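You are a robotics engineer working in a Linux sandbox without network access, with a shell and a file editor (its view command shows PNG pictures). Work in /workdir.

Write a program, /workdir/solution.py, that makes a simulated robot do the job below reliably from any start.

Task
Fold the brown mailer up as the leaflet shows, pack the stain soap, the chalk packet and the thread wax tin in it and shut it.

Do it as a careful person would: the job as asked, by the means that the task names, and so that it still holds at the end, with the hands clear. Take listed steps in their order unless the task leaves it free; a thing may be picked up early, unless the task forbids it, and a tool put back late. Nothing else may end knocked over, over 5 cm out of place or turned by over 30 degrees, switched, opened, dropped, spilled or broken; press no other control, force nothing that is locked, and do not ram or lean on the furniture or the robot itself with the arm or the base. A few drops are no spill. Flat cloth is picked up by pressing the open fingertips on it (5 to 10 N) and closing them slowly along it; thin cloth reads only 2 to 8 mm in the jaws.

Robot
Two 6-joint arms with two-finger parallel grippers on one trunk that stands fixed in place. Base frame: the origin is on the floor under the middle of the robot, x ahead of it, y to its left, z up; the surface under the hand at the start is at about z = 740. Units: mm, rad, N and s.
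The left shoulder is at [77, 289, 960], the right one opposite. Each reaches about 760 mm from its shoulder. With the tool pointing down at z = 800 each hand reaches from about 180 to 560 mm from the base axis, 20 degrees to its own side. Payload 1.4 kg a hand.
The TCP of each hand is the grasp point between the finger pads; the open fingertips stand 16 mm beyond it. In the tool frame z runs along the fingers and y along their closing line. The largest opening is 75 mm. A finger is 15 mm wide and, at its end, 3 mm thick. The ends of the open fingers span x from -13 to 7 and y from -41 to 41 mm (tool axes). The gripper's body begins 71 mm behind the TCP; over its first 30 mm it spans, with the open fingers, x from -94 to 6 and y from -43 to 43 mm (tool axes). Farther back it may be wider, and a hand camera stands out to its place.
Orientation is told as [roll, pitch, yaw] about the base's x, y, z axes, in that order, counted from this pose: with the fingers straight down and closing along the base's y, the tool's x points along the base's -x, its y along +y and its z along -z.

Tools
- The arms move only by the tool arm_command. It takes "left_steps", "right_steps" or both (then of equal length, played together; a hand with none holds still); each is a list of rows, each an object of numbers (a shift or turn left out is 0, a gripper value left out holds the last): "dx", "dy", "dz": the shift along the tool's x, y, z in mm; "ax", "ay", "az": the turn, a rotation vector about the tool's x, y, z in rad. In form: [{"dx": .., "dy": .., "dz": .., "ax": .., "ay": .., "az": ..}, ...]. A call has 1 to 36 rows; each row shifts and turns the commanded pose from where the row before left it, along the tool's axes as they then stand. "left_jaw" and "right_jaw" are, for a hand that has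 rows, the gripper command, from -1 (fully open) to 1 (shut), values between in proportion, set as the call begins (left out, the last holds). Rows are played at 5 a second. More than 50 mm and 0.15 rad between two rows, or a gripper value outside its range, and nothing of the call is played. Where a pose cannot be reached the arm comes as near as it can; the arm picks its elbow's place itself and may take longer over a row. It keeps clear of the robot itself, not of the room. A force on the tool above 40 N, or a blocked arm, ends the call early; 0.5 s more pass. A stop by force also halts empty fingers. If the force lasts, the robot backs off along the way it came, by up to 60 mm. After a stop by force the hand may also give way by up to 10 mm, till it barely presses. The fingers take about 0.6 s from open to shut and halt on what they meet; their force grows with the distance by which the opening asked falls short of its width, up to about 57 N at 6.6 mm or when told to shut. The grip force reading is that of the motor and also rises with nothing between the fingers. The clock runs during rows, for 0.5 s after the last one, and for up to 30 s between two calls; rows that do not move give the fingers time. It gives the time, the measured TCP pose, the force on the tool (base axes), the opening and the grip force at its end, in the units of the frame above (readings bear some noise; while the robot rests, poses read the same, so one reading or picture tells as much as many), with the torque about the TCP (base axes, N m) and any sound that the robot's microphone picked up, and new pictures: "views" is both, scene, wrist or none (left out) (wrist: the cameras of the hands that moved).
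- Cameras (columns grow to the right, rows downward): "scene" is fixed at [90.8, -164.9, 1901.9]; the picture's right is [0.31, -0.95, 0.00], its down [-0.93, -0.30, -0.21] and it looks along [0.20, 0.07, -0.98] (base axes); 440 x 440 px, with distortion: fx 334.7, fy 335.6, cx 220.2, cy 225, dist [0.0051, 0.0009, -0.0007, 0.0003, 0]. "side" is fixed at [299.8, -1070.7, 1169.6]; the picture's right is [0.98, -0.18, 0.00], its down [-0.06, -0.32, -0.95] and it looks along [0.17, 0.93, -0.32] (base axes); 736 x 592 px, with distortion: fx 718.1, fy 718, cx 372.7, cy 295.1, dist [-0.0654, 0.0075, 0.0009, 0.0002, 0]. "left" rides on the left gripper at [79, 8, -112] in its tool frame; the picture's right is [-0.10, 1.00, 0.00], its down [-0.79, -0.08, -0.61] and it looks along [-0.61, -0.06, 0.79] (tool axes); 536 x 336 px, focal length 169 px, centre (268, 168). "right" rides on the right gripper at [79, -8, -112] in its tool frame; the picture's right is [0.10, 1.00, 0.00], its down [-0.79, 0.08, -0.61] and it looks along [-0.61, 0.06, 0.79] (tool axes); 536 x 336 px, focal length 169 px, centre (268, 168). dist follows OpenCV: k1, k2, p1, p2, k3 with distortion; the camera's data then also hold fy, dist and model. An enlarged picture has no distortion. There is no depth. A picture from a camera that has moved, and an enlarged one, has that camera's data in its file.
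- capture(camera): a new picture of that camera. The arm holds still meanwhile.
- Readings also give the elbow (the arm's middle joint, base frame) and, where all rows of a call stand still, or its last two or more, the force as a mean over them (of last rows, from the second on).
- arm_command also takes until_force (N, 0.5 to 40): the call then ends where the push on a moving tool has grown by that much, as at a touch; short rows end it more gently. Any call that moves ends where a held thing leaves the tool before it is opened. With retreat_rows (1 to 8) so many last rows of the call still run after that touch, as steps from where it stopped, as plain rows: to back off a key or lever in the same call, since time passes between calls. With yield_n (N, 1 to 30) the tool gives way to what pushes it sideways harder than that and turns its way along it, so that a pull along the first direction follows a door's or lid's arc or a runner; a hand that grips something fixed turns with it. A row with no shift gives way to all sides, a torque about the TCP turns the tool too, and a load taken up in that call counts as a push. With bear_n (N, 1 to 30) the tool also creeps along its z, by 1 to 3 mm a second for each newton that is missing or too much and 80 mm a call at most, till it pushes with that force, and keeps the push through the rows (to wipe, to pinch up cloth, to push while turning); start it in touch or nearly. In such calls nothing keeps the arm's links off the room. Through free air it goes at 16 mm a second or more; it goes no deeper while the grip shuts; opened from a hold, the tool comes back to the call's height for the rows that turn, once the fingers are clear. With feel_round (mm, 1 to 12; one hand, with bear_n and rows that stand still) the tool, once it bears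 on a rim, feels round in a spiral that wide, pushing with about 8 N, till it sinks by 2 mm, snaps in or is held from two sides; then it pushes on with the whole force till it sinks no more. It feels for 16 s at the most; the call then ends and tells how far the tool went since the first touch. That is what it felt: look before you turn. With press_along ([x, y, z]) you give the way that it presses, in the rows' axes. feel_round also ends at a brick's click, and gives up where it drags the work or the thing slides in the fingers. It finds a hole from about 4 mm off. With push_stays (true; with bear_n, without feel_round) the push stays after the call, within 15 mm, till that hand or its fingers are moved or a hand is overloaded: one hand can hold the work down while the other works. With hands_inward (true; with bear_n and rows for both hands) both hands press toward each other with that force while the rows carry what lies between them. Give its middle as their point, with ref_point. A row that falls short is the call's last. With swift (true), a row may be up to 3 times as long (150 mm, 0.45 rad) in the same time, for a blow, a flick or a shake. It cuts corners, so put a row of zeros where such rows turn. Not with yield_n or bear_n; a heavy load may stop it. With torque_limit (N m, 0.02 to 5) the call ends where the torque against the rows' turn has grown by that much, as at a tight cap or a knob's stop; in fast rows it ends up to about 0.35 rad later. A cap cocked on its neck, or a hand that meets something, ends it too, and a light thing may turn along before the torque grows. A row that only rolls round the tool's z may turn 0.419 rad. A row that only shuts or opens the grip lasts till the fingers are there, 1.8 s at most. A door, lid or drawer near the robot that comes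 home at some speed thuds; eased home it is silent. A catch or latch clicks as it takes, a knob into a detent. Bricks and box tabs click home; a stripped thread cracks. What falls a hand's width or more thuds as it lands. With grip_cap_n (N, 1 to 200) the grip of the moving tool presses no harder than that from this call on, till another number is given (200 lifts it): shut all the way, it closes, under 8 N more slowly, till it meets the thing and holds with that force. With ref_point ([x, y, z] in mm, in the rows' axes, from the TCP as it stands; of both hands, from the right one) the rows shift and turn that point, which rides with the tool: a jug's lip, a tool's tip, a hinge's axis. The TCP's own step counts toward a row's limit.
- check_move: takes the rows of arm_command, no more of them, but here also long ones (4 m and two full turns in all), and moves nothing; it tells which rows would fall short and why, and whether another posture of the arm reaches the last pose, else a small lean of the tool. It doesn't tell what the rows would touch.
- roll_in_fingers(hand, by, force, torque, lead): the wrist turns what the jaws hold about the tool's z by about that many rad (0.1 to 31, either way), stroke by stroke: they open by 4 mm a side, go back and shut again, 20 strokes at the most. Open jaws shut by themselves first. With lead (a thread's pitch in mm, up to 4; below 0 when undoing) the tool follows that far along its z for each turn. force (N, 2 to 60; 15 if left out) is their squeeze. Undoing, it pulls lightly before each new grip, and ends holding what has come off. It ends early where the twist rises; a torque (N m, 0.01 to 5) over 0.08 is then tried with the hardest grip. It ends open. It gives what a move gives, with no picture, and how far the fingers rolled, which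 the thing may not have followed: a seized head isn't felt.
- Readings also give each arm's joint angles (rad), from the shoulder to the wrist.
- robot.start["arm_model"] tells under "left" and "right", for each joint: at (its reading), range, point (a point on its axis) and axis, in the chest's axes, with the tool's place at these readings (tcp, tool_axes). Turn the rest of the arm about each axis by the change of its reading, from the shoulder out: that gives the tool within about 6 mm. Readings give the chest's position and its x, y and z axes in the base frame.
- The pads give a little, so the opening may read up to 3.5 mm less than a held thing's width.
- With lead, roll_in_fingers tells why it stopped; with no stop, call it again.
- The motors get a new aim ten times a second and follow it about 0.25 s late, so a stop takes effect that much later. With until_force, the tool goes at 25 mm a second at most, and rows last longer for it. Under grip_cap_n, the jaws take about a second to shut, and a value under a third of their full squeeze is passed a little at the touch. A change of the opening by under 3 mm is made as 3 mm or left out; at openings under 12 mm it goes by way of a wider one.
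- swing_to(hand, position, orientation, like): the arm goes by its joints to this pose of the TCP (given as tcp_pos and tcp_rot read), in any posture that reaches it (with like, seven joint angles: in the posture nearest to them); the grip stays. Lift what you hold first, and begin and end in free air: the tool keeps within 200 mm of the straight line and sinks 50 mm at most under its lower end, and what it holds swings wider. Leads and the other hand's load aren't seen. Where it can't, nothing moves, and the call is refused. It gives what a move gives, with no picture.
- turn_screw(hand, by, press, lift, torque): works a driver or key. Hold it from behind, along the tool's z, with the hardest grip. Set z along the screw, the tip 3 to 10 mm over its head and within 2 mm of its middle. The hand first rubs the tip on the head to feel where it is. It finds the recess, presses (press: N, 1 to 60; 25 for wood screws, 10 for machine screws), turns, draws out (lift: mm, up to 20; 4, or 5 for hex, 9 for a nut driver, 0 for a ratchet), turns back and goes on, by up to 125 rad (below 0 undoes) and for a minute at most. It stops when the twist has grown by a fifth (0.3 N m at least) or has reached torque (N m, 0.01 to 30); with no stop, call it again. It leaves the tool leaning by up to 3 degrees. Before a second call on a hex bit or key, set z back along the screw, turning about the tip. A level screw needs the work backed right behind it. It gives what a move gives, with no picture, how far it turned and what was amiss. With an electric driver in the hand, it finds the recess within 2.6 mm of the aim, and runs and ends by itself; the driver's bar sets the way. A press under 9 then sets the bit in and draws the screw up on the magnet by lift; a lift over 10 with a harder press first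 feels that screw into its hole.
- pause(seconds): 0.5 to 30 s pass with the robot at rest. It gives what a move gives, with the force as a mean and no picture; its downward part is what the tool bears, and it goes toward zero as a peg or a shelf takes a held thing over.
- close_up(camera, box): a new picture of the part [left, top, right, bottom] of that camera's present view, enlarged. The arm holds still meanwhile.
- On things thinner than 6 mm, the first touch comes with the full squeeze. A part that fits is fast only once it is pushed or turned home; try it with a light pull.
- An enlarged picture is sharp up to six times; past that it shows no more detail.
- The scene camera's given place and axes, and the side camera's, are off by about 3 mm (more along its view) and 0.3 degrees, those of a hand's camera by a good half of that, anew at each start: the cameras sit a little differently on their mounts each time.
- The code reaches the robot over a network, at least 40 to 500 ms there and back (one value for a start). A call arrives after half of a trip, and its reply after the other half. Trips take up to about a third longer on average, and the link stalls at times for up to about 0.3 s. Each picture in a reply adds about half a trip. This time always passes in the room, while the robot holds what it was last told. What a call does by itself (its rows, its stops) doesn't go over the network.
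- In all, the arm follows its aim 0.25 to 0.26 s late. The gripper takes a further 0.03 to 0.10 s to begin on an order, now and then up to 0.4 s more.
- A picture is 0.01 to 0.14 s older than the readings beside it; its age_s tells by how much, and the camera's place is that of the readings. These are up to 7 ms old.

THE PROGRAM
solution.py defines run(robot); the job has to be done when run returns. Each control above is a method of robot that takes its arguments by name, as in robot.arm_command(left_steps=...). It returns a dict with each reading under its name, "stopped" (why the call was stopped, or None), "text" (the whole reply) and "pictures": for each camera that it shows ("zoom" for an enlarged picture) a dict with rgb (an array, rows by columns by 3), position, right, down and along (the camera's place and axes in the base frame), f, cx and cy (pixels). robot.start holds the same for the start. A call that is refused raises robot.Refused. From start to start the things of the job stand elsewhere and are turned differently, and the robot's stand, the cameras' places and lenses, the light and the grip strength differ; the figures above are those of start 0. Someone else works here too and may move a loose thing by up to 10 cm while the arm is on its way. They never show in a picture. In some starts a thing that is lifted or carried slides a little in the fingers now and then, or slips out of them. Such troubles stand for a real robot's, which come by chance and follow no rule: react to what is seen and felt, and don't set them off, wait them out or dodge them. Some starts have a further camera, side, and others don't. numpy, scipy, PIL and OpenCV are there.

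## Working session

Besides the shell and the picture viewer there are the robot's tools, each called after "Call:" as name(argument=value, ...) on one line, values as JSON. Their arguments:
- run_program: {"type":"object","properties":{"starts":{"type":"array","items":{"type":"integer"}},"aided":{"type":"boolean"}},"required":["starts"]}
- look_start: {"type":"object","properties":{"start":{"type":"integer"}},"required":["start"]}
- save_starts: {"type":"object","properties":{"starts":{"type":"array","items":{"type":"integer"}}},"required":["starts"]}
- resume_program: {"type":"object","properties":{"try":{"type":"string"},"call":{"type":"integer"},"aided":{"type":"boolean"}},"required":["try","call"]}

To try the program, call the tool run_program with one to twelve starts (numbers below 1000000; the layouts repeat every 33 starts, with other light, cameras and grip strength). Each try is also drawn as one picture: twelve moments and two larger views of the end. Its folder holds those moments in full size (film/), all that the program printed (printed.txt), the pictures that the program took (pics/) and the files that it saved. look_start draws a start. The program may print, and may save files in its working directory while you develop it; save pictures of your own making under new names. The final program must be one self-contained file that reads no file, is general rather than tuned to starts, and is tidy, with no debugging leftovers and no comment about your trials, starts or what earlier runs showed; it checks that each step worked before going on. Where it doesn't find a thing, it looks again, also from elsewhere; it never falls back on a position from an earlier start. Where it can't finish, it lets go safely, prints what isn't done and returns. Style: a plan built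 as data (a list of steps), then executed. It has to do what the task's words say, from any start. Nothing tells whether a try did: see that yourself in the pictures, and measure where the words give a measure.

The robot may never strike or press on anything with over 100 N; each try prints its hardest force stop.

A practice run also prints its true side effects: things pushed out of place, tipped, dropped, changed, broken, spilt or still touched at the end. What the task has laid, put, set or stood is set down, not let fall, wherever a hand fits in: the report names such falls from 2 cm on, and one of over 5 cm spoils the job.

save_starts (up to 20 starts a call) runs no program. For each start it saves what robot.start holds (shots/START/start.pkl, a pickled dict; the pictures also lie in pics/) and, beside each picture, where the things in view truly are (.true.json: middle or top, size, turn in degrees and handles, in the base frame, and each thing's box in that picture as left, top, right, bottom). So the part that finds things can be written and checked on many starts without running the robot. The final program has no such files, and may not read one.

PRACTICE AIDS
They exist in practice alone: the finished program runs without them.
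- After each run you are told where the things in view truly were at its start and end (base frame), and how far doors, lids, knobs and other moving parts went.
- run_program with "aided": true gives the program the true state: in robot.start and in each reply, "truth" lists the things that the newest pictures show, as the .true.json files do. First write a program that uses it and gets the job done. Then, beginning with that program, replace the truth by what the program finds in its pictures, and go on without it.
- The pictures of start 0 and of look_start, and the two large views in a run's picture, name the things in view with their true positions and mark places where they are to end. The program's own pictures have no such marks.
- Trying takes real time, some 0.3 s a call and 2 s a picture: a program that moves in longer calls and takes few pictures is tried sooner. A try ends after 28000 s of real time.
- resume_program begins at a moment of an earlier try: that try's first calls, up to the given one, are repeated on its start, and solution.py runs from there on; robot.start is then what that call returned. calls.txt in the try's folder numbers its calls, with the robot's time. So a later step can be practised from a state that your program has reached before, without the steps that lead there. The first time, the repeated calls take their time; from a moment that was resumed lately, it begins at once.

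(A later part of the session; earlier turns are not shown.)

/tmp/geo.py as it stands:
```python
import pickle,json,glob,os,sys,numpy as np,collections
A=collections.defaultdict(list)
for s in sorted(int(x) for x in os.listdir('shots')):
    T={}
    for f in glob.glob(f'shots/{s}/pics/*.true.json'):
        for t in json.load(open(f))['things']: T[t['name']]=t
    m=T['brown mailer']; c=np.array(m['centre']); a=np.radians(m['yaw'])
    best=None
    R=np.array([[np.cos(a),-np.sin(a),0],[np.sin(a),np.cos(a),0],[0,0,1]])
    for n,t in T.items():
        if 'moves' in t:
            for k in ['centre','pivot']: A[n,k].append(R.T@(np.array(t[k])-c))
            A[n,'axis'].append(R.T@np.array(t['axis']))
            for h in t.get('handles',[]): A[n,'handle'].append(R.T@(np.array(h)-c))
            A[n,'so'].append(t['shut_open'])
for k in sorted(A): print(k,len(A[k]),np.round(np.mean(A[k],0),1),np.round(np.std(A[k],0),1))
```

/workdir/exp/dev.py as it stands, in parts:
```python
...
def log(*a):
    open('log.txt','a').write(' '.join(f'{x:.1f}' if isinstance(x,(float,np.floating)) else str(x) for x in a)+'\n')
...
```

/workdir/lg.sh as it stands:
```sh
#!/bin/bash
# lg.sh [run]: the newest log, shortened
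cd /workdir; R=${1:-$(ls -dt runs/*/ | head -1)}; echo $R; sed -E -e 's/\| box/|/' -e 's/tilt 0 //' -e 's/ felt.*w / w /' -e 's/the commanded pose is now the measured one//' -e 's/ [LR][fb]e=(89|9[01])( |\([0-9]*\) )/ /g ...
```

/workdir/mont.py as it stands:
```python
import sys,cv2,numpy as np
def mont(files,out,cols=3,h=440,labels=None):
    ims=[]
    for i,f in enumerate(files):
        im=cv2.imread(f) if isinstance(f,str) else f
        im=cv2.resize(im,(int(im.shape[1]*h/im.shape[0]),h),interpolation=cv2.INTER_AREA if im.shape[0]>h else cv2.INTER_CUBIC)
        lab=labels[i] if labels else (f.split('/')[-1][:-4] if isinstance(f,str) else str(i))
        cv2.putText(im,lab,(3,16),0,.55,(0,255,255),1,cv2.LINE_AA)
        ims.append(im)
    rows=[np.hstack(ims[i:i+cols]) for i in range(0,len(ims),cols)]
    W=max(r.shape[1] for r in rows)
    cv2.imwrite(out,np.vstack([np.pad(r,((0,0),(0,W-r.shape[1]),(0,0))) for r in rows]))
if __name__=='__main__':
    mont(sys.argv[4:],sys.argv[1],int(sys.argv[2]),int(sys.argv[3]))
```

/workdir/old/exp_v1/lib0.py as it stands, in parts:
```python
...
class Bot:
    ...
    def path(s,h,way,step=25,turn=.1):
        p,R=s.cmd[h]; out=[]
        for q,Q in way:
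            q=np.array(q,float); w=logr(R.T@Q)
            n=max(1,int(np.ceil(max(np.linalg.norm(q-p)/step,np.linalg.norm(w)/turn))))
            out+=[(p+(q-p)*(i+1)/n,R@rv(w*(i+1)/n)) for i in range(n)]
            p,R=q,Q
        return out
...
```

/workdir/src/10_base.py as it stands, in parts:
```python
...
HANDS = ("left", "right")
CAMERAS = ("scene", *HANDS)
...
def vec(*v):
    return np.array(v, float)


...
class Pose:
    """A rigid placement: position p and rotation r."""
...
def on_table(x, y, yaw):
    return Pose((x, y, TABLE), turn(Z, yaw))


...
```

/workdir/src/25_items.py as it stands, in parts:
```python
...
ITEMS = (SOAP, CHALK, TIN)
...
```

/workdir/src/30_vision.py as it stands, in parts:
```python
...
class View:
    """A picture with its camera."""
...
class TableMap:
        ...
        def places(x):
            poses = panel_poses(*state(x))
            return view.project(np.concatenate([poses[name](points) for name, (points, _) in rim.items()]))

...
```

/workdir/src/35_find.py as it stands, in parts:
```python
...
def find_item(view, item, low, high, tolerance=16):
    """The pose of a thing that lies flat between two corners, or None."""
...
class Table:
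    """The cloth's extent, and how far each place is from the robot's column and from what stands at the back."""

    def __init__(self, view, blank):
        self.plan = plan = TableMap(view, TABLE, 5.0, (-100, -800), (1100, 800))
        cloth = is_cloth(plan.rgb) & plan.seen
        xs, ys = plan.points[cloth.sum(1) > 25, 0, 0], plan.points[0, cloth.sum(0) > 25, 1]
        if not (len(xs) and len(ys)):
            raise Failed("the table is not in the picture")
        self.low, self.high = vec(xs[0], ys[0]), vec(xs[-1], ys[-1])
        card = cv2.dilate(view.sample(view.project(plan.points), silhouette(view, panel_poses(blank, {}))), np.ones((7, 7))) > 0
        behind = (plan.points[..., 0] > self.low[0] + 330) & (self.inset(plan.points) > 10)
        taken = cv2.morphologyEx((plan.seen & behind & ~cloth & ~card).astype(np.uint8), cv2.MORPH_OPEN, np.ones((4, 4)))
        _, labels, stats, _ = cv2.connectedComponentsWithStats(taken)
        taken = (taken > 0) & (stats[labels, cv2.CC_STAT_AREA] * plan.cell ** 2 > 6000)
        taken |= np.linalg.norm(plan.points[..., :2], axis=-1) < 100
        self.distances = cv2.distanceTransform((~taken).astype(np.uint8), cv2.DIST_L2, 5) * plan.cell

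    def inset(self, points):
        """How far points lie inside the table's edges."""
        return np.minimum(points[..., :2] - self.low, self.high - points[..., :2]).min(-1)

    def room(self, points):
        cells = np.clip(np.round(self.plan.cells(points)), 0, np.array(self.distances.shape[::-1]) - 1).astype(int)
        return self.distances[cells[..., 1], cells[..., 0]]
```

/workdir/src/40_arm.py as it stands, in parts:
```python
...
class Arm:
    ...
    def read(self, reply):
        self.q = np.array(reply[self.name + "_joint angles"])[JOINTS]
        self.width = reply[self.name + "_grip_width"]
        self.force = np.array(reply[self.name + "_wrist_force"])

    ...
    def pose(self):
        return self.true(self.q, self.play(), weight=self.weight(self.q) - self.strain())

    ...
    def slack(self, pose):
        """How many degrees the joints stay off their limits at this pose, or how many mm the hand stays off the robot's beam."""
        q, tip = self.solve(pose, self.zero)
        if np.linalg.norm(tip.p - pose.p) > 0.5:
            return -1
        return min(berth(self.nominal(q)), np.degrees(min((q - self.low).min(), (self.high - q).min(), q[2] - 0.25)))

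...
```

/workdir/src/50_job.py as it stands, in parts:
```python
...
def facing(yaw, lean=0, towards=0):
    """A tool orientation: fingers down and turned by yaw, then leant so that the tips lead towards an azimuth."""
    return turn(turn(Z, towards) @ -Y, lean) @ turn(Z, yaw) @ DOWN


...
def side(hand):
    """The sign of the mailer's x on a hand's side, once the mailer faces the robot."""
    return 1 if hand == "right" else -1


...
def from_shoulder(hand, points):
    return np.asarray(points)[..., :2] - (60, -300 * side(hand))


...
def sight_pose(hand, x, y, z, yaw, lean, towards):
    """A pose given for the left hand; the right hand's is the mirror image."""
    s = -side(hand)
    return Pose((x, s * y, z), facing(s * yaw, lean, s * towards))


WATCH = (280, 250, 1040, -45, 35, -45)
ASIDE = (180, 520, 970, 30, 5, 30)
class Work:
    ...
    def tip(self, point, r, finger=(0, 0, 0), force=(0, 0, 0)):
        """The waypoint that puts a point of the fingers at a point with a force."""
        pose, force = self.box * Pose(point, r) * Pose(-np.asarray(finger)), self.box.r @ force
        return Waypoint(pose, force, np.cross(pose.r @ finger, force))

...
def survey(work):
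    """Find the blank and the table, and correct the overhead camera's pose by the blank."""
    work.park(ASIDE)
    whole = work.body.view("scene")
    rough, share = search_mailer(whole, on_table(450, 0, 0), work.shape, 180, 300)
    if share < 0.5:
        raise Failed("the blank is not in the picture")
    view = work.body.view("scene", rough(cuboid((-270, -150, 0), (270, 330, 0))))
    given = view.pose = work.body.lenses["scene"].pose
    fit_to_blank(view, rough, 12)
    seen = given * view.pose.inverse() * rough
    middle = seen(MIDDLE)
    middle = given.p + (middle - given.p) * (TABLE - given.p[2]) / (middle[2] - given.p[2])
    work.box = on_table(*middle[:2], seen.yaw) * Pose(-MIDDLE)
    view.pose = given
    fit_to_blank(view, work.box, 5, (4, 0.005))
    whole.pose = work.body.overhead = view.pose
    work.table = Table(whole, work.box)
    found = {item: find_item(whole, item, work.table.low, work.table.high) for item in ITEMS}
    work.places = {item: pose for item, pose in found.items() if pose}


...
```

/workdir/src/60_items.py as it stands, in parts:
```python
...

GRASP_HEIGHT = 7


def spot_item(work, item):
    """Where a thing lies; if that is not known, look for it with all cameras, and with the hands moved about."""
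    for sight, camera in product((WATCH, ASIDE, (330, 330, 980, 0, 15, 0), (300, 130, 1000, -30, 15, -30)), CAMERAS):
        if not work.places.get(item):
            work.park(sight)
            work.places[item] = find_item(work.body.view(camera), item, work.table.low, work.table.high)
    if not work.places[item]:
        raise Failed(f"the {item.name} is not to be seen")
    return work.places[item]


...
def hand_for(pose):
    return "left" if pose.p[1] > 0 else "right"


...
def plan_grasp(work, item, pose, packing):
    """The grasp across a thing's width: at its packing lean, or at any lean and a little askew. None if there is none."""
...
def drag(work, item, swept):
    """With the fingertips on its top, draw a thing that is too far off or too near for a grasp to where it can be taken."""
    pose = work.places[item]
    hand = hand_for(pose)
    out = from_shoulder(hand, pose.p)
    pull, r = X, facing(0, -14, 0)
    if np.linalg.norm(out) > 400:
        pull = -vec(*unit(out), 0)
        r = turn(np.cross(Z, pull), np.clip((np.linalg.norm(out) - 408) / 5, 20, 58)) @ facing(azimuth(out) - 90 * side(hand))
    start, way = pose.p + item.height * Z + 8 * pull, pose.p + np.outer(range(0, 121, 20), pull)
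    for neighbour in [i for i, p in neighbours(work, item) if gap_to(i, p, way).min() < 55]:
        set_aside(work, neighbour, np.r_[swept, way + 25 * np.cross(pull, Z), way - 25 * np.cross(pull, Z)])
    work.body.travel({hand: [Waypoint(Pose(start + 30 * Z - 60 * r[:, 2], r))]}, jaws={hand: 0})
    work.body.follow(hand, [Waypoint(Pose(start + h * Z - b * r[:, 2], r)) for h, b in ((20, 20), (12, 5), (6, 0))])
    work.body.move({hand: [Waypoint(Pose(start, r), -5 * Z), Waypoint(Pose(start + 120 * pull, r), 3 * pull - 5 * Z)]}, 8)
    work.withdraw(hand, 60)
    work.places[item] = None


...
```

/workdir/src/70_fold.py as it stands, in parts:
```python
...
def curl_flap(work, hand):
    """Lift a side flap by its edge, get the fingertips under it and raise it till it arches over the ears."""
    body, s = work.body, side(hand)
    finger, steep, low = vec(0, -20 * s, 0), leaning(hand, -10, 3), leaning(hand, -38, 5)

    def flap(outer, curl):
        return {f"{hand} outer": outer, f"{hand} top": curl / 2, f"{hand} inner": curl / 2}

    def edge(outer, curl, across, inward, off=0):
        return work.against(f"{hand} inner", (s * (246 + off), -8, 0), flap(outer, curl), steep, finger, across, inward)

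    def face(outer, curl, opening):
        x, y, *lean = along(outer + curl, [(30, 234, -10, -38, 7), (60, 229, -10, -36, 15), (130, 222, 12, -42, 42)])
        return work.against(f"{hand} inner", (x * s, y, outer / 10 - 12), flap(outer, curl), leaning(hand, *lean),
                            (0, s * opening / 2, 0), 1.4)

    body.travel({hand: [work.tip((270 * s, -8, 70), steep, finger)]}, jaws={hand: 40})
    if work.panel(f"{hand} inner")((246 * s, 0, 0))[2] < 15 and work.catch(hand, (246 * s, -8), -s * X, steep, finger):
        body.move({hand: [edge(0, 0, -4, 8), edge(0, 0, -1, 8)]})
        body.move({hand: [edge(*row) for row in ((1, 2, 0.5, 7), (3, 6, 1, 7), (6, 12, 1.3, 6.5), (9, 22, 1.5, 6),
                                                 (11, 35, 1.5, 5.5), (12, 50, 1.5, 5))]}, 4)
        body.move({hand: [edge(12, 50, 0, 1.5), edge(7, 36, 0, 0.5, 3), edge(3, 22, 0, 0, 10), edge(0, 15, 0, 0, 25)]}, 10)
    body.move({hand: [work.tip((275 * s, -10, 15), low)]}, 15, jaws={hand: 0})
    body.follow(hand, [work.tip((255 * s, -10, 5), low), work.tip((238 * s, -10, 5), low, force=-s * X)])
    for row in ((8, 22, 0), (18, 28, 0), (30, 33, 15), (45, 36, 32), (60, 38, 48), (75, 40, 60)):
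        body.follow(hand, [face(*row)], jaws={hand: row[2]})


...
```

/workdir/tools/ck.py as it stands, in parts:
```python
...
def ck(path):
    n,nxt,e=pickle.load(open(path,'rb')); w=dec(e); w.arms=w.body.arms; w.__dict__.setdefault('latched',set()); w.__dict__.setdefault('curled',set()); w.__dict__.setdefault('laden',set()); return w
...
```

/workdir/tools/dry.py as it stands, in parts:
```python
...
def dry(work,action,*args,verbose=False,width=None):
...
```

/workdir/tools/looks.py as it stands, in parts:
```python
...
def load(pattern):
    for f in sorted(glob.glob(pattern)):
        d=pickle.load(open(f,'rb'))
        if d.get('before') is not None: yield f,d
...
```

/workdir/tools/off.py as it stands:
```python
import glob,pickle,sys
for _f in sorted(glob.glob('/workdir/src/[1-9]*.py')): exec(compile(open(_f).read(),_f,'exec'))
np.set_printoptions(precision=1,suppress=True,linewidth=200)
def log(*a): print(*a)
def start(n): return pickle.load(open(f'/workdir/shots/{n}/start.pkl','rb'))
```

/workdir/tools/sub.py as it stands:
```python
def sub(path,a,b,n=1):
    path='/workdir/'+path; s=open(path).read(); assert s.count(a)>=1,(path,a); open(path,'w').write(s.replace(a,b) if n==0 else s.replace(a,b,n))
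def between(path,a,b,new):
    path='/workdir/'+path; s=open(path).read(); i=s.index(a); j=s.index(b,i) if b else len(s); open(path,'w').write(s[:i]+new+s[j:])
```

View /workdir/runs/120_start34/film.png

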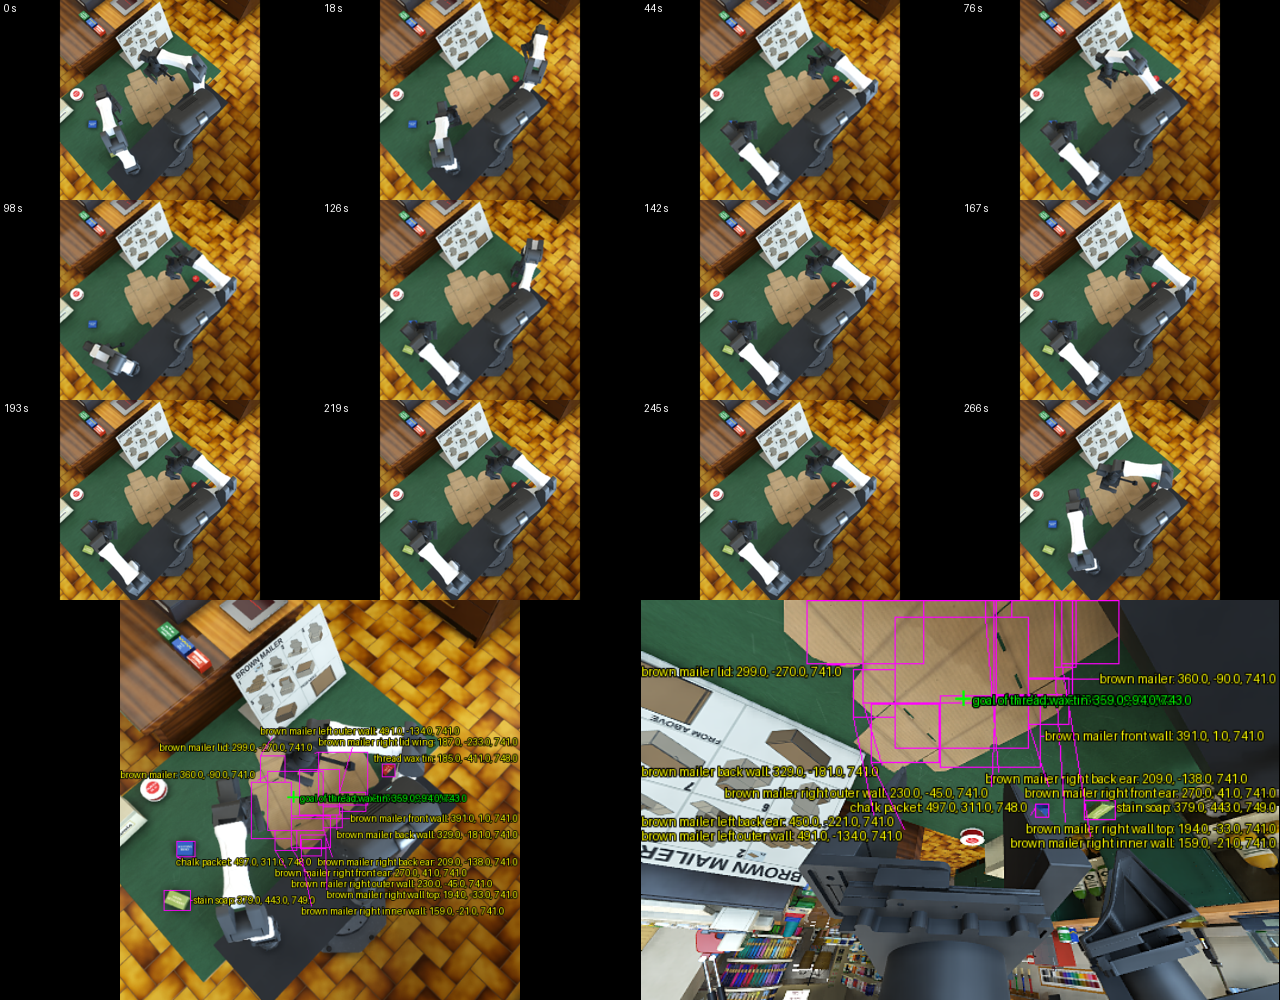

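```bash
cd /workdir && N=999 ./lg.sh runs/120_start34 | head -24; cat tools/ck.py; python3 - <<'E'
import sys; sys.path.insert(0,'tools')
from ck import *
import glob
for r in sorted(glob.glob('runs/1[12][08]_*')):
    try:
        w=ck(r+'/ck_clear_table.pkl'); print(r,w.table.low,w.table.high)
    except Exception as e: print(r,e)
E
python3 mont.py v/a.png 3 440 runs/120_start34/pics/096_scene.png runs/120_start34/pics/079_right.png runs/120_start34/pics/098_right.png
```

```text
runs/120_start34
    [5] zoom stain soap: 236 323 71 true 240 327 749 y-109 t0
    [5] zoom chalk packet: 494 305 45 true 497 311 748 y46 t0
    [5] zoom thread wax tin: 205 -461 90 true 214 -458 748 y87 t0
[23] calibrate_l_7:  | 360 -90 161 err -6.2 -5.1 0.0
[41] calibrate_r_7:  | 360 -90 161 err -6.2 -5.1 0.0
    [43] left stain soap: 236 323 70 true 240 327 749 y-109 t0
    [57] left stain soap: 375 437 24 true 379 443 749 y-156 t0
    [61] right thread wax tin: 207 -462 90 true 214 -458 748 y87 t0
[67] TROUBLE in clear_table : <run_path>.Failed: the thread wax tin is not between the fingers @ ['clear_table:1372', 'set_aside:1355', 'pick:1284', 'check_held:1291']
     l tip [ 182.9 -302.6  299.5] miss [ 0.9 -0.2 -0.5] read [ 0.3  0.7 -0.6] w 74.5
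     r tip [ 19.9 394.    5.1] miss [ 0.4 -0.7 -1.9] read [ 0.  -0.1 -1.4] w 0.0
[69] trouble:  | 360 -90 161 err -6.2 -5.1 0.0
[74] clear_table:  | 360 -90 161 err -6.2 -5.1 0.0
    [75] scene thread wax tin: None true 185 -411 748 y98 t0
    [76] left thread wax tin: None true 185 -411 748 y98 t0
    [77] right thread wax tin: None true 185 -411 748 y98 t0
    [81] scene thread wax tin: None true 185 -411 748 y98 t0
    [82] left thread wax tin: None true 185 -411 748 y98 t0
    [83] right thread wax tin: None true 185 -411 748 y98 t0
    [87] scene thread wax tin: None true 185 -411 748 y98 t0
    [88] left thread wax tin: None true 185 -411 748 y98 t0
    [89] right thread wax tin: None true 185 -411 748 y98 t0
    [93] scene thread wax tin: None true 185 -411 748 y98 t0
import sys; sys.path.insert(0,'/workdir/tools')
import off; from off import *
_d=open('/workdir/exp/dev.py').read(); exec(_d[_d.index('def dec('):_d.index('def checkpoint')])
def ck(path):
    n,nxt,e=pickle.load(open(path,'rb')); w=dec(e); w.arms=w.body.arms; w.__dict__.setdefault('latched',set()); w.__dict__.setdefault('curled',set()); w.__dict__.setdefault('laden',set()); return w
def offset(w,h,way):
    a=w.arms[h]; q=a.solve(way.pose,a.zero,way.wrench); c=q+a.torques(q,way.wrench)/a.STIFFNESS+a.drag(q)*np.sign(a.torques(q,way.wrench))
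    t=a.nominal(q).twist_to(a.nominal(c)); tc=(a.nominal(c)*TIP.inverse()).p-(a.nominal(q)*TIP.inverse()).p
    return round(np.linalg.norm(tc),1),round(np.degrees(np.linalg.norm(t[3:])),1),np.degrees(c-q)
runs/110_start10 [Errno 2] No such file or directory: 'runs/110_start10/ck_clear_table.pkl'
runs/118_start0 [ 170. -635.] [860. 545.]
runs/118_start10 [ 180. -745.] [865. 440.]
runs/118_start12 [ 170. -690.] [860. 490.]
runs/118_start13 [ 285. -635.] [965. 545.]
runs/118_start14 [ 175. -640.] [860. 540.]
runs/118_start15 [ 220. -685.] [905. 495.]
runs/118_start16 [ 175. -640.] [855. 540.]
runs/118_start17 [ 325. -535.] [1005.  645.]
runs/118_start18 [ 180. -590.] [865. 595.]
runs/118_start19 [ 180. -595.] [865. 585.]
runs/118_start5 [ 180. -640.] [805. 540.]
runs/118_start9 [ 220. -640.] [905. 540.]
runs/120_start33 [ 205. -645.] [865. 535.]
runs/120_start34 [ 180. -645.] [810. 535.]
runs/120_start35 [ 255. -680.] [910. 450.]
runs/120_start36 [ 205. -700.] [865. 480.]
runs/120_start37 [ 185. -690.] [865. 490.]
runs/120_start39 [ 280. -585.] [965. 595.]
runs/120_start40 [ 280. -630.] [965. 545.]
runs/120_start41 [ 205. -685.] [865. 440.]
runs/120_start43 [ 195. -735.] [860. 440.]
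runs/120_start44 [ 280. -590.] [965. 585.]
runs/120_start45 [ 200. -690.] [855. 375.]
runs/120_start46 [ 310. -650.] [970. 530.]
```

View /workdir/v/a.png

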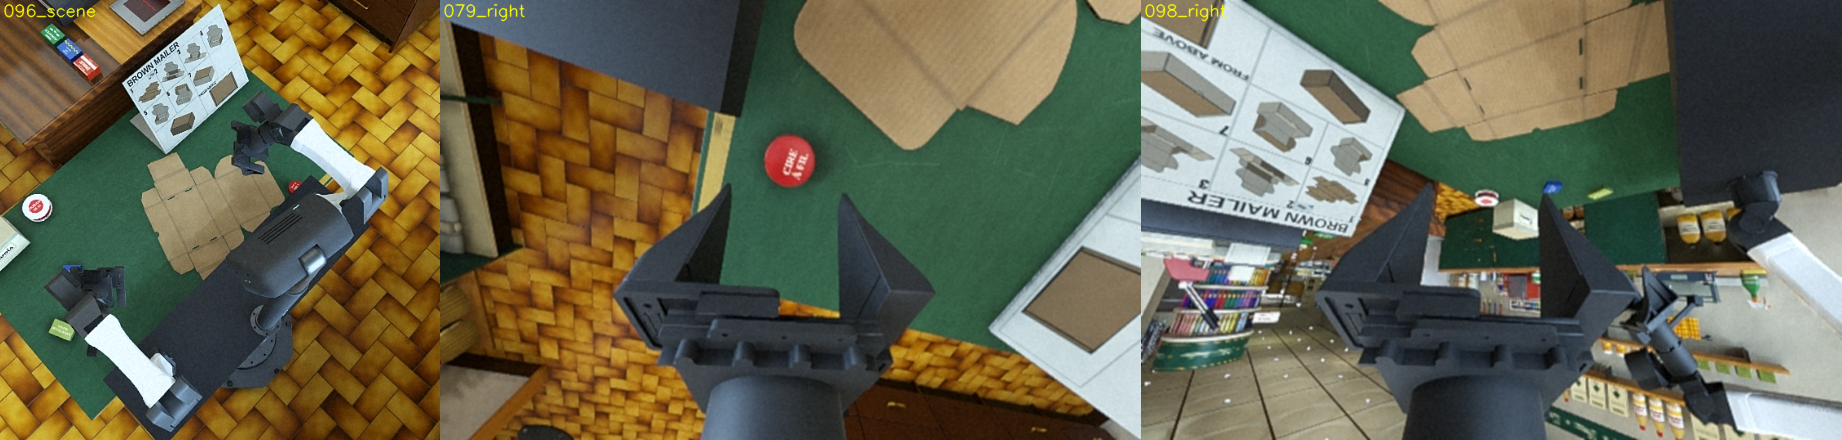

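```bash
cd /workdir && cat tools/off.py | head -20; cat > tools/cover.py <<'E'
import sys; sys.path.insert(0,'/workdir/tools')
from dry import *
w=ck(sys.argv[1]); item=ITEMS[int(sys.argv[2])]; yaw=float(sys.argv[3])
ys=range(-640,641,80); print('     '+' '.join('%5d'%y for y in ys))
for x in (150,170,190,210,230,250,280,350,500,600,660,720,780,840):
    row=[]
    for y in ys:
        w.places={item:on_table(x,y,yaw)}
        if plan_grasp(w,item,w.places[item],False): row.append('g'); continue
        w2=copy.deepcopy(w); w2.places={item:on_table(x,y,yaw)}; h=hand_for(w.places[item]); low=[99]
        r=dry(w2,drag,item,np.zeros((1,3)))
        a=w2.arms[h]; p=w.places[item]
        if 'cannot' in r: row.append('X'); continue
        if np.linalg.norm(from_shoulder(h,p.p))<=400: row.append('d%.0f'%a.slack(Pose(p.p+item.height*Z+8*X,facing(0,-14,0))))
        else: row.append('D'+r.split('(')[0])
    print('%4d '%x+' '.join('%5s'%c for c in row))
E
python3 tools/cover.py runs/120_start34/ck_clear_table.pkl 2 0;  python3 tools/cover.py runs/120_start34/ck_clear_table.pkl 0 30
```

```text
import glob,pickle,sys
for _f in sorted(glob.glob('/workdir/src/[1-9]*.py')): exec(compile(open(_f).read(),_f,'exec'))
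np.set_printoptions(precision=1,suppress=True,linewidth=200)
def log(*a): print(*a)
def start(n): return pickle.load(open(f'/workdir/shots/{n}/start.pkl','rb'))
      -640  -560  -480  -400  -320  -240  -160   -80     0    80   160   240   320   400   480   560   640
 150     g     g     g   d-8   d-8   d-7   d-7   d-7   d-7   d-8  d-10  d-10  d-11  d-11     g     g     g
 170     g     g     g   d13   d13   d13   d13   d13   d13   d12   d11   d10    d9    d9     g     g     g
 190     g     g     g   d16   d15   d15   d14   d14   d15     g     g     g   d15   d13     g     g     g
 210     g     g     g   d16   d15   d15   d14     g   d15     g     g     g     g     g     g     g     g
 230     g     g     g     g     g     g     g     g     g     g     g     g     g     g     g     g     g
 250     g     g     g     g     g     g     g     g     g     g     g     g     g     g     g     g     g
 280     g     g     g     g     g     g     g     g     g     g     g     g     g     g     g     g     g
 350     g     g     g     g     g     g     g     g     g     g     g     g     g     g     g     g     g
 500     g     g     g     g     g     g     g     g     g     g     g     g     g     g     g     g     g
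 600     g     g     g     g     g     g     g     g     g     g     g     g     g     g     g     g     g
 660   D24     g     g     g     g     g     g     g   D23     g     g     g     g     g     g     g   D22
 720   D23   D24   D24   D23     g   D23   D23   D24   D23   D22   D21     g     g   D21   D22   D22   D21
 780     X   D18   D23   D23   D23   D23   D23   D18     X   D18   D21   D22   D22   D21   D21     X     X
 840     X     X     X     X     X     X     X     X     X     X     X     X     X     X     X     X     X
      -640  -560  -480  -400  -320  -240  -160   -80     0    80   160   240   320   400   480   560   640
 150     g     g     g   d-8   d-8   d-7   d-7   d-7   d-7   d-8  d-10  d-10  d-11  d-11     g     g     g
 170     g     g     g   d13   d13   d13   d13   d13   d13   d12   d11   d10    d9    d9     g     g     g
 190     g     g     g   d17   d16   d16   d15   d15   d16     g     g     g     g   d14     g     g     g
 210     g     g     g   d17   d16   d16   d15   d15   d16     g     g     g     g     g     g     g     g
 230     g     g     g     g     g     g     g     g     g     g     g     g     g     g     g     g     g
 250     g     g     g     g     g     g     g     g     g     g     g     g     g     g     g     g     g
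 280     g     g     g     g     g     g     g     g     g     g     g     g     g     g     g     g     g
 350     g     g     g     g     g     g     g     g     g     g     g     g     g     g     g     g     g
 500     g     g     g     g     g     g     g     g     g     g     g     g     g     g     g     g     g
 600   D23     g     g     g     g     g     g     g     g     g     g     g     g     g     g     g     g
 660   D24   D23     g     g     g     g     g     g   D23     g     g     g     g     g     g     g   D22
 720   D23   D24   D24   D23   D23   D23   D23   D24   D23   D22   D21   D21     g   D21   D22   D22   D21
 780     X   D18   D23   D23   D23   D23   D23   D18     X   D18   D21   D22   D22   D21   D21     X     X
 840     X     X     X     X     X     X     X     X     X     X     X     X     X     X     X     X     X
```

```bash
cd /workdir && python3 - <<'E'
import sys; sys.path.insert(0,'tools')
from ck import *
w=ck('runs/120_start34/ck_clear_table.pkl')
for s in [(290,360,960,80,0,0),(290,520,960,80,0,0),(300,260,960,-90,0,0),(290,330,960,90,0,0),(270,500,960,100,0,0),(270,340,960,100,0,0),(330,330,980,0,15,0),(300,130,1000,-30,15,-30)]:
    print(s,[round(w.arms[h].slack(sight_pose(h,*s))) for h in HANDS])
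for x,y in ((150,-400),(150,-300),(150,-150),(150,0),(170,300)):
    h='left' if y>0 else 'right'
    print(x,y,{(yaw,lean):round(w.arms[h].slack(Pose((x+8,y,757),facing(yaw*side(h),lean,0)))) for yaw in (0,45,-45,90,-90) for lean in (-14,-24)})
E
```

```text
(290, 360, 960, 80, 0, 0) [13, 13]
(290, 520, 960, 80, 0, 0) [9, 9]
(300, 260, 960, -90, 0, 0) [13, 13]
(290, 330, 960, 90, 0, 0) [13, 12]
(270, 500, 960, 100, 0, 0) [11, 12]
(270, 340, 960, 100, 0, 0) [12, 12]
(330, 330, 980, 0, 15, 0) [23, 23]
(300, 130, 1000, -30, 15, -30) [18, 18]
150 -400 {(0, -14): -8, (0, -24): 7, (45, -14): -20, (45, -24): -5, (-45, -14): -20, (-45, -24): -5, (90, -14): -50, (90, -24): -33, (-90, -14): -50, (-90, -24): -33}
150 -300 {(0, -14): -8, (0, -24): 7, (45, -14): -20, (45, -24): -5, (-45, -14): -20, (-45, -24): -5, (90, -14): -50, (90, -24): -33, (-90, -14): -50, (-90, -24): -33}
150 -150 {(0, -14): -7, (0, -24): 7, (45, -14): -19, (45, -24): -4, (-45, -14): -20, (-45, -24): -4, (90, -14): -49, (90, -24): -33, (-90, -14): -50, (-90, -24): -33}
150 0 {(0, -14): -7, (0, -24): 7, (45, -14): -20, (45, -24): -5, (-45, -14): -19, (-45, -24): -4, (90, -14): -50, (90, -24): -33, (-90, -14): -49, (-90, -24): -33}
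170 300 {(0, -14): 9, (0, -24): 22, (45, -14): -3, (45, -24): 9, (-45, -14): -3, (-45, -24): 12, (90, -14): -33, (90, -24): -16, (-90, -14): -33, (-90, -24): -16}
```

```bash
cd /workdir && for s in 43 46; do echo == $s; TIPS=/zzz/d N=999 W=230 ./lg.sh runs/120_start$s | grep -B12 -A12 "TROUBLE.*force" | cut -c1-230 ; done
```

```text
== 43
[328] fold_ears_l: front=78 back=72 Lfe=92 Lbe=92 | 389 3 -89 err 4.5 2.6 -0.1
    334 roll_side:1672 l tip [-189.3  -13.5  129.4] miss [ 0.7  6.5 -0.6] read [-1.2 -3.5  0.5] w 0.0
    341 curl_flap:1626 r tip [253.  -11.9  66.4] miss [ 2.7 -3.9 -7.1] read [-1.4  6.1 -0.6] w 40.1
    342 catch:1107 r tip [234.2 -10.4  10. ] miss [ 2.9 -2.4 -1.5] read [-0.4 -0.4 -2.2] w 40.1
    343 catch:1108 r tip [233.9  -8.7   5. ] miss [ 2.6 -0.7  1.6] read [ -1.5  -3.6 -10.5] w 39.9
    344 catch:1111 r tip [234.9  -8.1   4.6] miss [ 8.6  0.8 -0.5] read [-7.9 -1.7 -6. ] w 40.5
    345 curl_flap:1628 r tip [225.5  -6.3   4.5] miss [-0.8  1.7  1. ] read [-7.9  3.3 -5.3] w 40.7
    346 curl_flap:1629 r tip [184.3  -7.7  73.7] miss [-5.   0.3 -8. ] read [-3.  -0.7  1.9] w 40.3
    347 curl_flap:1631 r tip [246.6 -12.2  26.9] miss [-1.9 -4.2 -1.3] read [ 1.4 -0.7 -2.3] w 40.1
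    348 curl_flap:1632 r tip [278.6 -12.    8.7] miss [ 3.6 -2.  -6.3] read [ 1.8  4.3 -1.6] w 0.0
    349 curl_flap:1633 r tip [259.6 -14.2   3.4] miss [ 4.6 -4.2 -1.6] read [-0.9 -0.2 -1.7] w 0.0
   note 350 ['stopped in row 2 (right hand): the force on the tool passed its limit at 40 N (the readings are from after the stop); ']
[350] TROUBLE in roll_side_r : <run_path>.Failed: an arm was stopped in row 2 (right hand): the force on the tool passed its limit at 40 N (the readings are from after the stop) @ ['roll_side:1678', 'curl_flap:1633', 'follow:844',
     l tip [-56.8 -62.4  44.8] miss [0. 0. 0.] read [ 0.2  1.  -6. ] w 2.5
     r tip [239.9 -14.2   4.5] miss [0. 0. 0.] read [1.4 2.4 0.3] w 0.0
[352] trouble: front=86 back=80(87) Lfe=92 Lbe=92 Rtop=18(0) | 393 5 -88 err 0.5 0.6 -1.1
[362] roll_side_r: front=86 back=82 Lfe=92 Lbe=92 Rtop=18(2) Rinner=1(10) | 393 5 -89 err 3.2 2.6 0.4
    367 roll_side:1672 l tip [-187.4  -14.1  129.4] miss [ 2.6  5.9 -0.6] read [-1.3 -3.7  0.1] w 0.0
    374 curl_flap:1626 r tip [252.7 -11.7  72.3] miss [ 2.4 -3.7 -1.2] read [-1.2  4.2 -0.3] w 40.1
    375 curl_flap:1632 r tip [277.6 -11.8   8.8] miss [ 2.6 -1.8 -6.2] read [ 2.1  5.1 -1.9] w 0.0
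    376 curl_flap:1633 r tip [258.3 -13.3   3.3] miss [ 3.3 -3.3 -1.7] read [-2.1 -1.1 -2.8] w 0.0
    377 curl_flap:1633 r tip [234.8 -14.7   3.1] miss [-3.2 -4.7 -1.9] read [-3.9 -4.   3.2] w 0.0
    378 curl_flap:1635 r tip [231.6  -6.8  31.2] miss [-0.4  3.2  1.5] read [-2.7 -4.7  3.5] w 0.0
    379 curl_flap:1635 r tip [217.7  -7.5  58.1] miss [-1.7  2.5  2.3] read [-2.4 -4.9  1.9] w 0.0
    380 curl_flap:1635 r tip [205.5  -8.9  75.6] miss [-0.2  0.2 -0.3] read [-2.7 -5.6  1.6] w 14.8
== 46
    416 roll_side:1700 r tip [96.3 13.9 16.7] miss [-3.8 -2.8  0.2] read [  0.8   0.8 -21.4] w 13.5
[425] roll_side_r: front=86(90) Lfe=93 | 388 5 -86 err 5.3 -8.7 0.0
    432 curl_flap:1626 l tip [-252.   -12.4   70.6] miss [-1.7 -4.4 -2.9] read [ 1.4 -0.5 -1.1] w 40.0
    433 catch:1107 l tip [-234.6  -10.9   10.4] miss [-3.3 -2.9 -1. ] read [ 0.8 -0.4 -3.1] w 40.0
    434 catch:1108 l tip [-234.5   -8.6    5. ] miss [-3.2 -0.6  1.5] read [ 1.3  0.3 -9.8] w 39.8
    435 catch:1111 l tip [-226.8   -9.     5.5] miss [-0.6 -0.2  0.4] read [ 6.3  3.2 -0.2] w 40.3
    436 curl_flap:1628 l tip [-227.8   -9.2    4.6] miss [-1.5 -1.1  1.1] read [ 9.   5.3 -4. ] w 40.6
    437 curl_flap:1629 l tip [-185.1   -8.8   74.8] miss [ 4.2 -0.8 -7. ] read [3.7 0.5 2.9] w 40.3
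    438 curl_flap:1631 l tip [-246.2  -10.4   28.1] miss [ 2.3 -2.4 -0.1] read [-0.1 -0.9 -2.2] w 40.0
    439 curl_flap:1632 l tip [-278.9   -8.7   11.5] miss [-3.9  1.3 -3.5] read [-1.4  3.7 -1.3] w 0.0
    440 curl_flap:1633 l tip [-257.7  -10.9    4.5] miss [-2.7 -0.9 -0.5] read [ 1.5 -0.5 -2.2] w 0.0
   note 441 ['stopped in row 2 (left hand): the force on the tool passed its limit at 40 N (the readings are from after the stop); ']
[441] TROUBLE in roll_side_l : <run_path>.Failed: an arm was stopped in row 2 (left hand): the force on the tool passed its limit at 40 N (the readings are from after the stop) @ ['roll_side:1678', 'curl_flap:1633', 'follow:844', 
     l tip [-239.2  -13.1    6.3] miss [0. 0. 0.] read [-1.2  2.2 -1. ] w 0.0
     r tip [ 60.9 -66.6  41.1] miss [0. 0. 0.] read [-2.1 -0.5 -5.2] w 2.3
[443] trouble: front=88 back=88 Lfe=92 Ltop=16(0) | 387 1 -86 tilt 1 err 6.3 -4.7 0.0
[453] roll_side_l: front=90 Lfe=92 Louter=0(9) Ltop=16(3) | 386 1 -86 err 6.0 -8.3 -0.7
    460 curl_flap:1626 l tip [-253.5  -13.2   71.8] miss [-3.2 -5.2 -1.6] read [-0.2  0.3 -1. ] w 39.8
    461 curl_flap:1632 l tip [-279.4  -12.3   10.8] miss [-4.4 -2.3 -4.3] read [-1.6  3.6 -0.9] w 0.0
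    462 curl_flap:1633 l tip [-257.4  -13.4    4.7] miss [-2.4 -3.4 -0.3] read [ 1.2  0.2 -1.5] w 0.0
    463 curl_flap:1633 l tip [-236.4  -12.3    5. ] miss [ 1.6 -2.3  0. ] read [ 1.3 -3.4  2. ] w 0.0
    464 curl_flap:1635 l tip [-231.5  -11.1   29.3] miss [ 0.4 -1.1 -0.4] read [ 2.5 -4.2  2.5] w 0.0
    465 curl_flap:1635 l tip [-217.8  -11.3   55.9] miss [ 1.6 -1.3  0.1] read [ 4.  -3.2  1. ] w 0.0
    466 curl_flap:1635 l tip [-205.   -11.    74.9] miss [ 0.7 -2.  -1. ] read [ 2.4 -3.9  2.5] w 14.8
    467 curl_flap:1635 l tip [-184.8   -7.9   91.9] miss [-0.6 -4.5 -0.4] read [ 2.7 -4.   1.5] w 31.7
```

```bash
cd /workdir && python3 - <<'E'
import sys; sys.path.insert(0,'tools')
from sub import sub
sub('src/70_fold.py','[work.tip((255 * s, -10, 5), low), work.tip((238 * s, -10, 5), low, force=-s * X)]','[work.tip((255 * s, -10, 9), low), work.tip((238 * s, -10, 9), low, force=-s * X)]')
sub('src/70_fold.py','work.tip((275 * s, -10, 15), low)','work.tip((275 * s, -10, 17), low)')
sub('src/60_items.py','pull, r = X, facing(0, -14, 0)','pull, r = X, facing(0, -23, 0)')
sub('src/60_items.py','''GRASP_HEIGHT = 7
''','''GRASP_HEIGHT = 7
SEARCH_SIGHTS = [WATCH, ASIDE, (330, 330, 980, 0, 15, 0), (300, 130, 1000, -30, 15, -30),
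                 (300, 260, 960, -90, 0, 0), (270, 340, 960, 100, 0, 0), (270, 500, 960, 100, 0, 0)]
''')
sub('src/60_items.py','product((WATCH, ASIDE, (330, 330, 980, 0, 15, 0), (300, 130, 1000, -30, 15, -30)), CAMERAS)','product(SEARCH_SIGHTS, CAMERAS)')
sub('src/60_items.py','item, work.table.low, work.table.high)','item, *work.table.bounds)')
sub('src/50_job.py','find_item(whole, item, work.table.low, work.table.high)','find_item(whole, item, *work.table.bounds)')
sub('src/35_find.py','''        self.low, self.high = vec(xs[0], ys[0]), vec(xs[-1], ys[-1])
''','''        self.low, self.high = vec(xs[0], ys[0]), vec(xs[-1], ys[-1])
        self.bounds = np.minimum(self.low, self.high - self.SIZE), np.maximum(self.high, self.low + self.SIZE)
''')
sub('src/35_find.py','''    """The cloth's extent, and how far each place is from the robot's column and from what stands at the back."""
''','''    """The cloth's extent, and how far each place is from the robot's column and from what stands at the back.

    `low` and `high` are the corners of what is seen of it; `bounds` also take in what may be hidden.
    """

    SIZE = (705, 1200)
''')
E
sed -i 's/facing(0,-14,0)/facing(0,-23,0)/' tools/cover.py; cat >> tools/ck.py <<'E'
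E
python3 tools/cover.py runs/120_start34/ck_clear_table.pkl 2 0 | head -6; grep -n "def park" -A8 src/50_job.py; ls shots | tr '\n' ' '
```

```text
      -640  -560  -480  -400  -320  -240  -160   -80     0    80   160   240   320   400   480   560   640
 150     g     g     g    d6    d6    d6    d6    d6    d6    d6    d4    d3    d2    d2     g     g     g
 170     g     g     g   d22   d21   d21   d20   d20   d21   d26   d24   d23   d21   d19     g     g     g
 190     g     g     g   d21   d21   d20   d20   d20     X     g     g     g   d21   d19     g     g     g
 210     g     g     g   d25   d25   d24   d24     g     X     g     g     g     g     g     g     g     g
 230     g     g     g     g     g     g     g     g     g     g     g     g     g     g     g     g     g
119:    def park(self, sight=WATCH, hands=HANDS):
120-        poses = {h: sight_pose(h, *sight) for h in hands}
121-        ways = {h: [Waypoint(pose)] for h, pose in poses.items() if np.linalg.norm(self.arms[h].goal.p - pose.p) > 15}
122-        if ways:
123-            self.body.travel(ways, jaws=dict.fromkeys(ways, 75))
124-            for hand in hands:
125-                self.body.anchor(hand)
126-
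127-    def around(self, margin, flat=()):
0 1 10 11 12 13 14 15 16 17 18 19 2 3 4 5 6 7 8 9 
```

```bash
cd /workdir && python3 - <<'E'
import sys; sys.path.insert(0,'tools')
from sub import sub
sub('src/60_items.py','pull, r = X, facing(0, -23, 0)','pull, r = X, facing(0, np.interp(pose.p[0], (160, 190), (-24, -14)), 0)')
E
sed -n 1,60p src/30_vision.py | grep -n "class View" -A22; cat runs/120_start34/pics/096_scene.json | head -30
```

```text
5:class View:
6-    """A picture with its camera."""
7-
8-    def __init__(self, picture, pose=None):
9-        self.rgb = picture["rgb"]
10-        self.focal = vec(picture["f"], picture.get("fy", picture["f"]))
11-        self.centre = vec(picture["cx"], picture["cy"]) - 0.5
12-        self.dist = picture.get("dist")
13-        u, _, v = np.linalg.svd(np.array([picture[k] for k in ("right", "down", "along")], float).T)
14-        self.pose = pose or Pose(picture["position"], u @ v)
15-        self.smooth = cv2.GaussianBlur(self.rgb.astype(np.float32), (0, 0), 0.7)
16-
17-    def project(self, points, pose=None):
18-        d = (pose or self.pose).inverse()(points)
19-        xy = d[..., :2] / np.maximum(d[..., 2:], 1)
20-        if self.dist is not None:
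21-            k1, k2, p1, p2, k3 = self.dist
22-            x, y = xy[..., 0], xy[..., 1]
23-            r2 = np.minimum(x * x + y * y, 2)
24-            k = 1 + k1 * r2 + k2 * r2 ** 2 + k3 * r2 ** 3
25-            xy = np.stack([x * k + 2 * p1 * x * y + p2 * (r2 + 2 * x * x),
26-                           y * k + p1 * (r2 + 2 * y * y) + 2 * p2 * x * y], -1)
27-        return xy * self.focal + self.centre
{"position": [-74.7, 204.5, 2199.7], "right": [-0.7117, -0.7025, 0.0], "down": [-0.6659, 0.6746, -0.3187], "along": [0.2239, -0.2268, -0.9479], "f": 461.7, "cx": 220.2, "cy": 225.0, "fy": 462.9, "dist": [0.0051, 0.0009, -0.0007, 0.0003, 0], "model": "radial", "age_s": 0.13}
```

```bash
cd /workdir && cat > tools/bounds.py <<'E'
import sys; sys.path.insert(0,'/workdir/tools')
from ck import *
import json,glob,os,re
from multiprocessing import Pool
def one(r):
    if not os.path.exists(r+'/ck_clear_table.pkl'): return ''
    w=ck(r+'/ck_clear_table.pkl'); t=w.table; S=vec(705,1200); b=np.minimum(t.low,t.high-S),np.maximum(t.high,t.low+S); out=''
    fs=sorted(glob.glob(r+'/pics/*_scene.png'))[:3]+sorted(glob.glob(r+'/pics/*_left.png'))[:9:2]+sorted(glob.glob(r+'/pics/*_right.png'))[:9:2]
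    truth={}
    for it in ITEMS:
        truth[it]=[np.array(m,float) for m in re.findall(it.name+r':.* true (-?\d+) (-?\d+)',open(r+'/log.txt').read())]
    n=0
    for f in fs:
        p=json.load(open(f[:-3]+'json')); p['rgb']=cv2.imread(f)[:,:,::-1]; v=View(p)
        for it in ITEMS:
            a=find_item(v,it,t.low,t.high); c=find_item(v,it,*b)
            for tag,x in (('old',a),('new',c)):
                if x:
                    n+=1; d=min(np.linalg.norm(x.p[:2]-q) for q in truth[it]) if truth[it] else 0
                    if d>70: out+=f'{f} {it.name} {tag} {x.p.round()} off {d:.0f}\n'
    return out
with Pool(8) as P:
    for o in P.map(one,sorted(glob.glob('runs/118_*')+glob.glob('runs/120_*'))): print(o,end='')
E
nproc; time python3 tools/bounds.py
```

```text
2
runs/118_start0/pics/000_left.png thread wax tin old [ 470. -407.  740.] off 76
runs/118_start0/pics/000_left.png thread wax tin new [ 470. -407.  740.] off 76
runs/118_start0/pics/011_left.png thread wax tin old [ 463. -462.  740.] off 93
runs/118_start0/pics/011_left.png thread wax tin new [ 463. -462.  740.] off 93
runs/118_start0/pics/016_left.png thread wax tin new [862. 274. 740.] off 570
runs/118_start0/pics/053_left.png thread wax tin old [ 483. -490.  740.] off 126
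runs/118_start0/pics/053_left.png thread wax tin new [ 483. -490.  740.] off 126
runs/118_start10/pics/000_left.png thread wax tin old [ 537. -531.  740.] off 117
runs/118_start10/pics/000_left.png thread wax tin new [ 537. -531.  740.] off 117
runs/118_start10/pics/038_right.png thread wax tin new [874. 190. 740.] off 527
runs/118_start12/pics/000_right.png chalk packet old [526. 254. 740.] off 84
runs/118_start12/pics/000_right.png chalk packet new [526. 254. 740.] off 84
runs/118_start17/pics/016_left.png chalk packet old [490. 431. 740.] off 109
runs/118_start17/pics/016_left.png chalk packet new [490. 431. 740.] off 109
runs/118_start17/pics/151_right.png stain soap old [558. 584. 740.] off 95
runs/118_start17/pics/151_right.png stain soap new [558. 584. 740.] off 95
runs/118_start5/pics/000_right.png stain soap old [264. 380. 740.] off 72
runs/118_start5/pics/000_right.png stain soap new [264. 380. 740.] off 72
runs/120_start33/pics/016_left.png thread wax tin new [898. 295. 740.] off 585
runs/120_start40/pics/053_right.png chalk packet old [794. 365. 740.] off 76
runs/120_start40/pics/053_right.png chalk packet new [794. 365. 740.] off 76
runs/120_start43/pics/000_left.png thread wax tin old [ 542. -537.  740.] off 125
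runs/120_start43/pics/000_left.png thread wax tin new [ 542. -537.  740.] off 125
runs/120_start43/pics/011_left.png thread wax tin old [787. 160. 740.] off 420
runs/120_start43/pics/011_left.png thread wax tin new [787. 160. 740.] off 420
runs/120_start43/pics/040_right.png thread wax tin old [ 482. -521.  740.] off 73
runs/120_start43/pics/040_right.png thread wax tin new [883. 192. 740.] off 519
runs/120_start44/pics/000_left.png thread wax tin old [ 672. -336.  740.] off 82
runs/120_start44/pics/000_left.png thread wax tin new [ 672. -336.  740.] off 82
runs/120_start44/pics/017_left.png thread wax tin old [910. 290. 740.] off 592
runs/120_start44/pics/017_left.png thread wax tin new [910. 290. 740.] off 592
runs/120_start45/pics/000_left.png thread wax tin old [ 576. -402.  740.] off 83
runs/120_start45/pics/000_left.png thread wax tin new [ 576. -402.  740.] off 83
runs/120_start45/pics/000_right.png chalk packet old [529. 249. 740.] off 85
runs/120_start45/pics/000_right.png chalk packet new [529. 249. 740.] off 85
runs/120_start46/pics/000_right.png stain soap old [532. 521. 740.] off 99
runs/120_start46/pics/000_right.png stain soap new [548. 524. 740.] off 110
runs/120_start46/pics/140_right.png stain soap old [502. 507. 740.] off 78
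real	1m7.961s
user	1m53.644s
sys	0m19.259s
```

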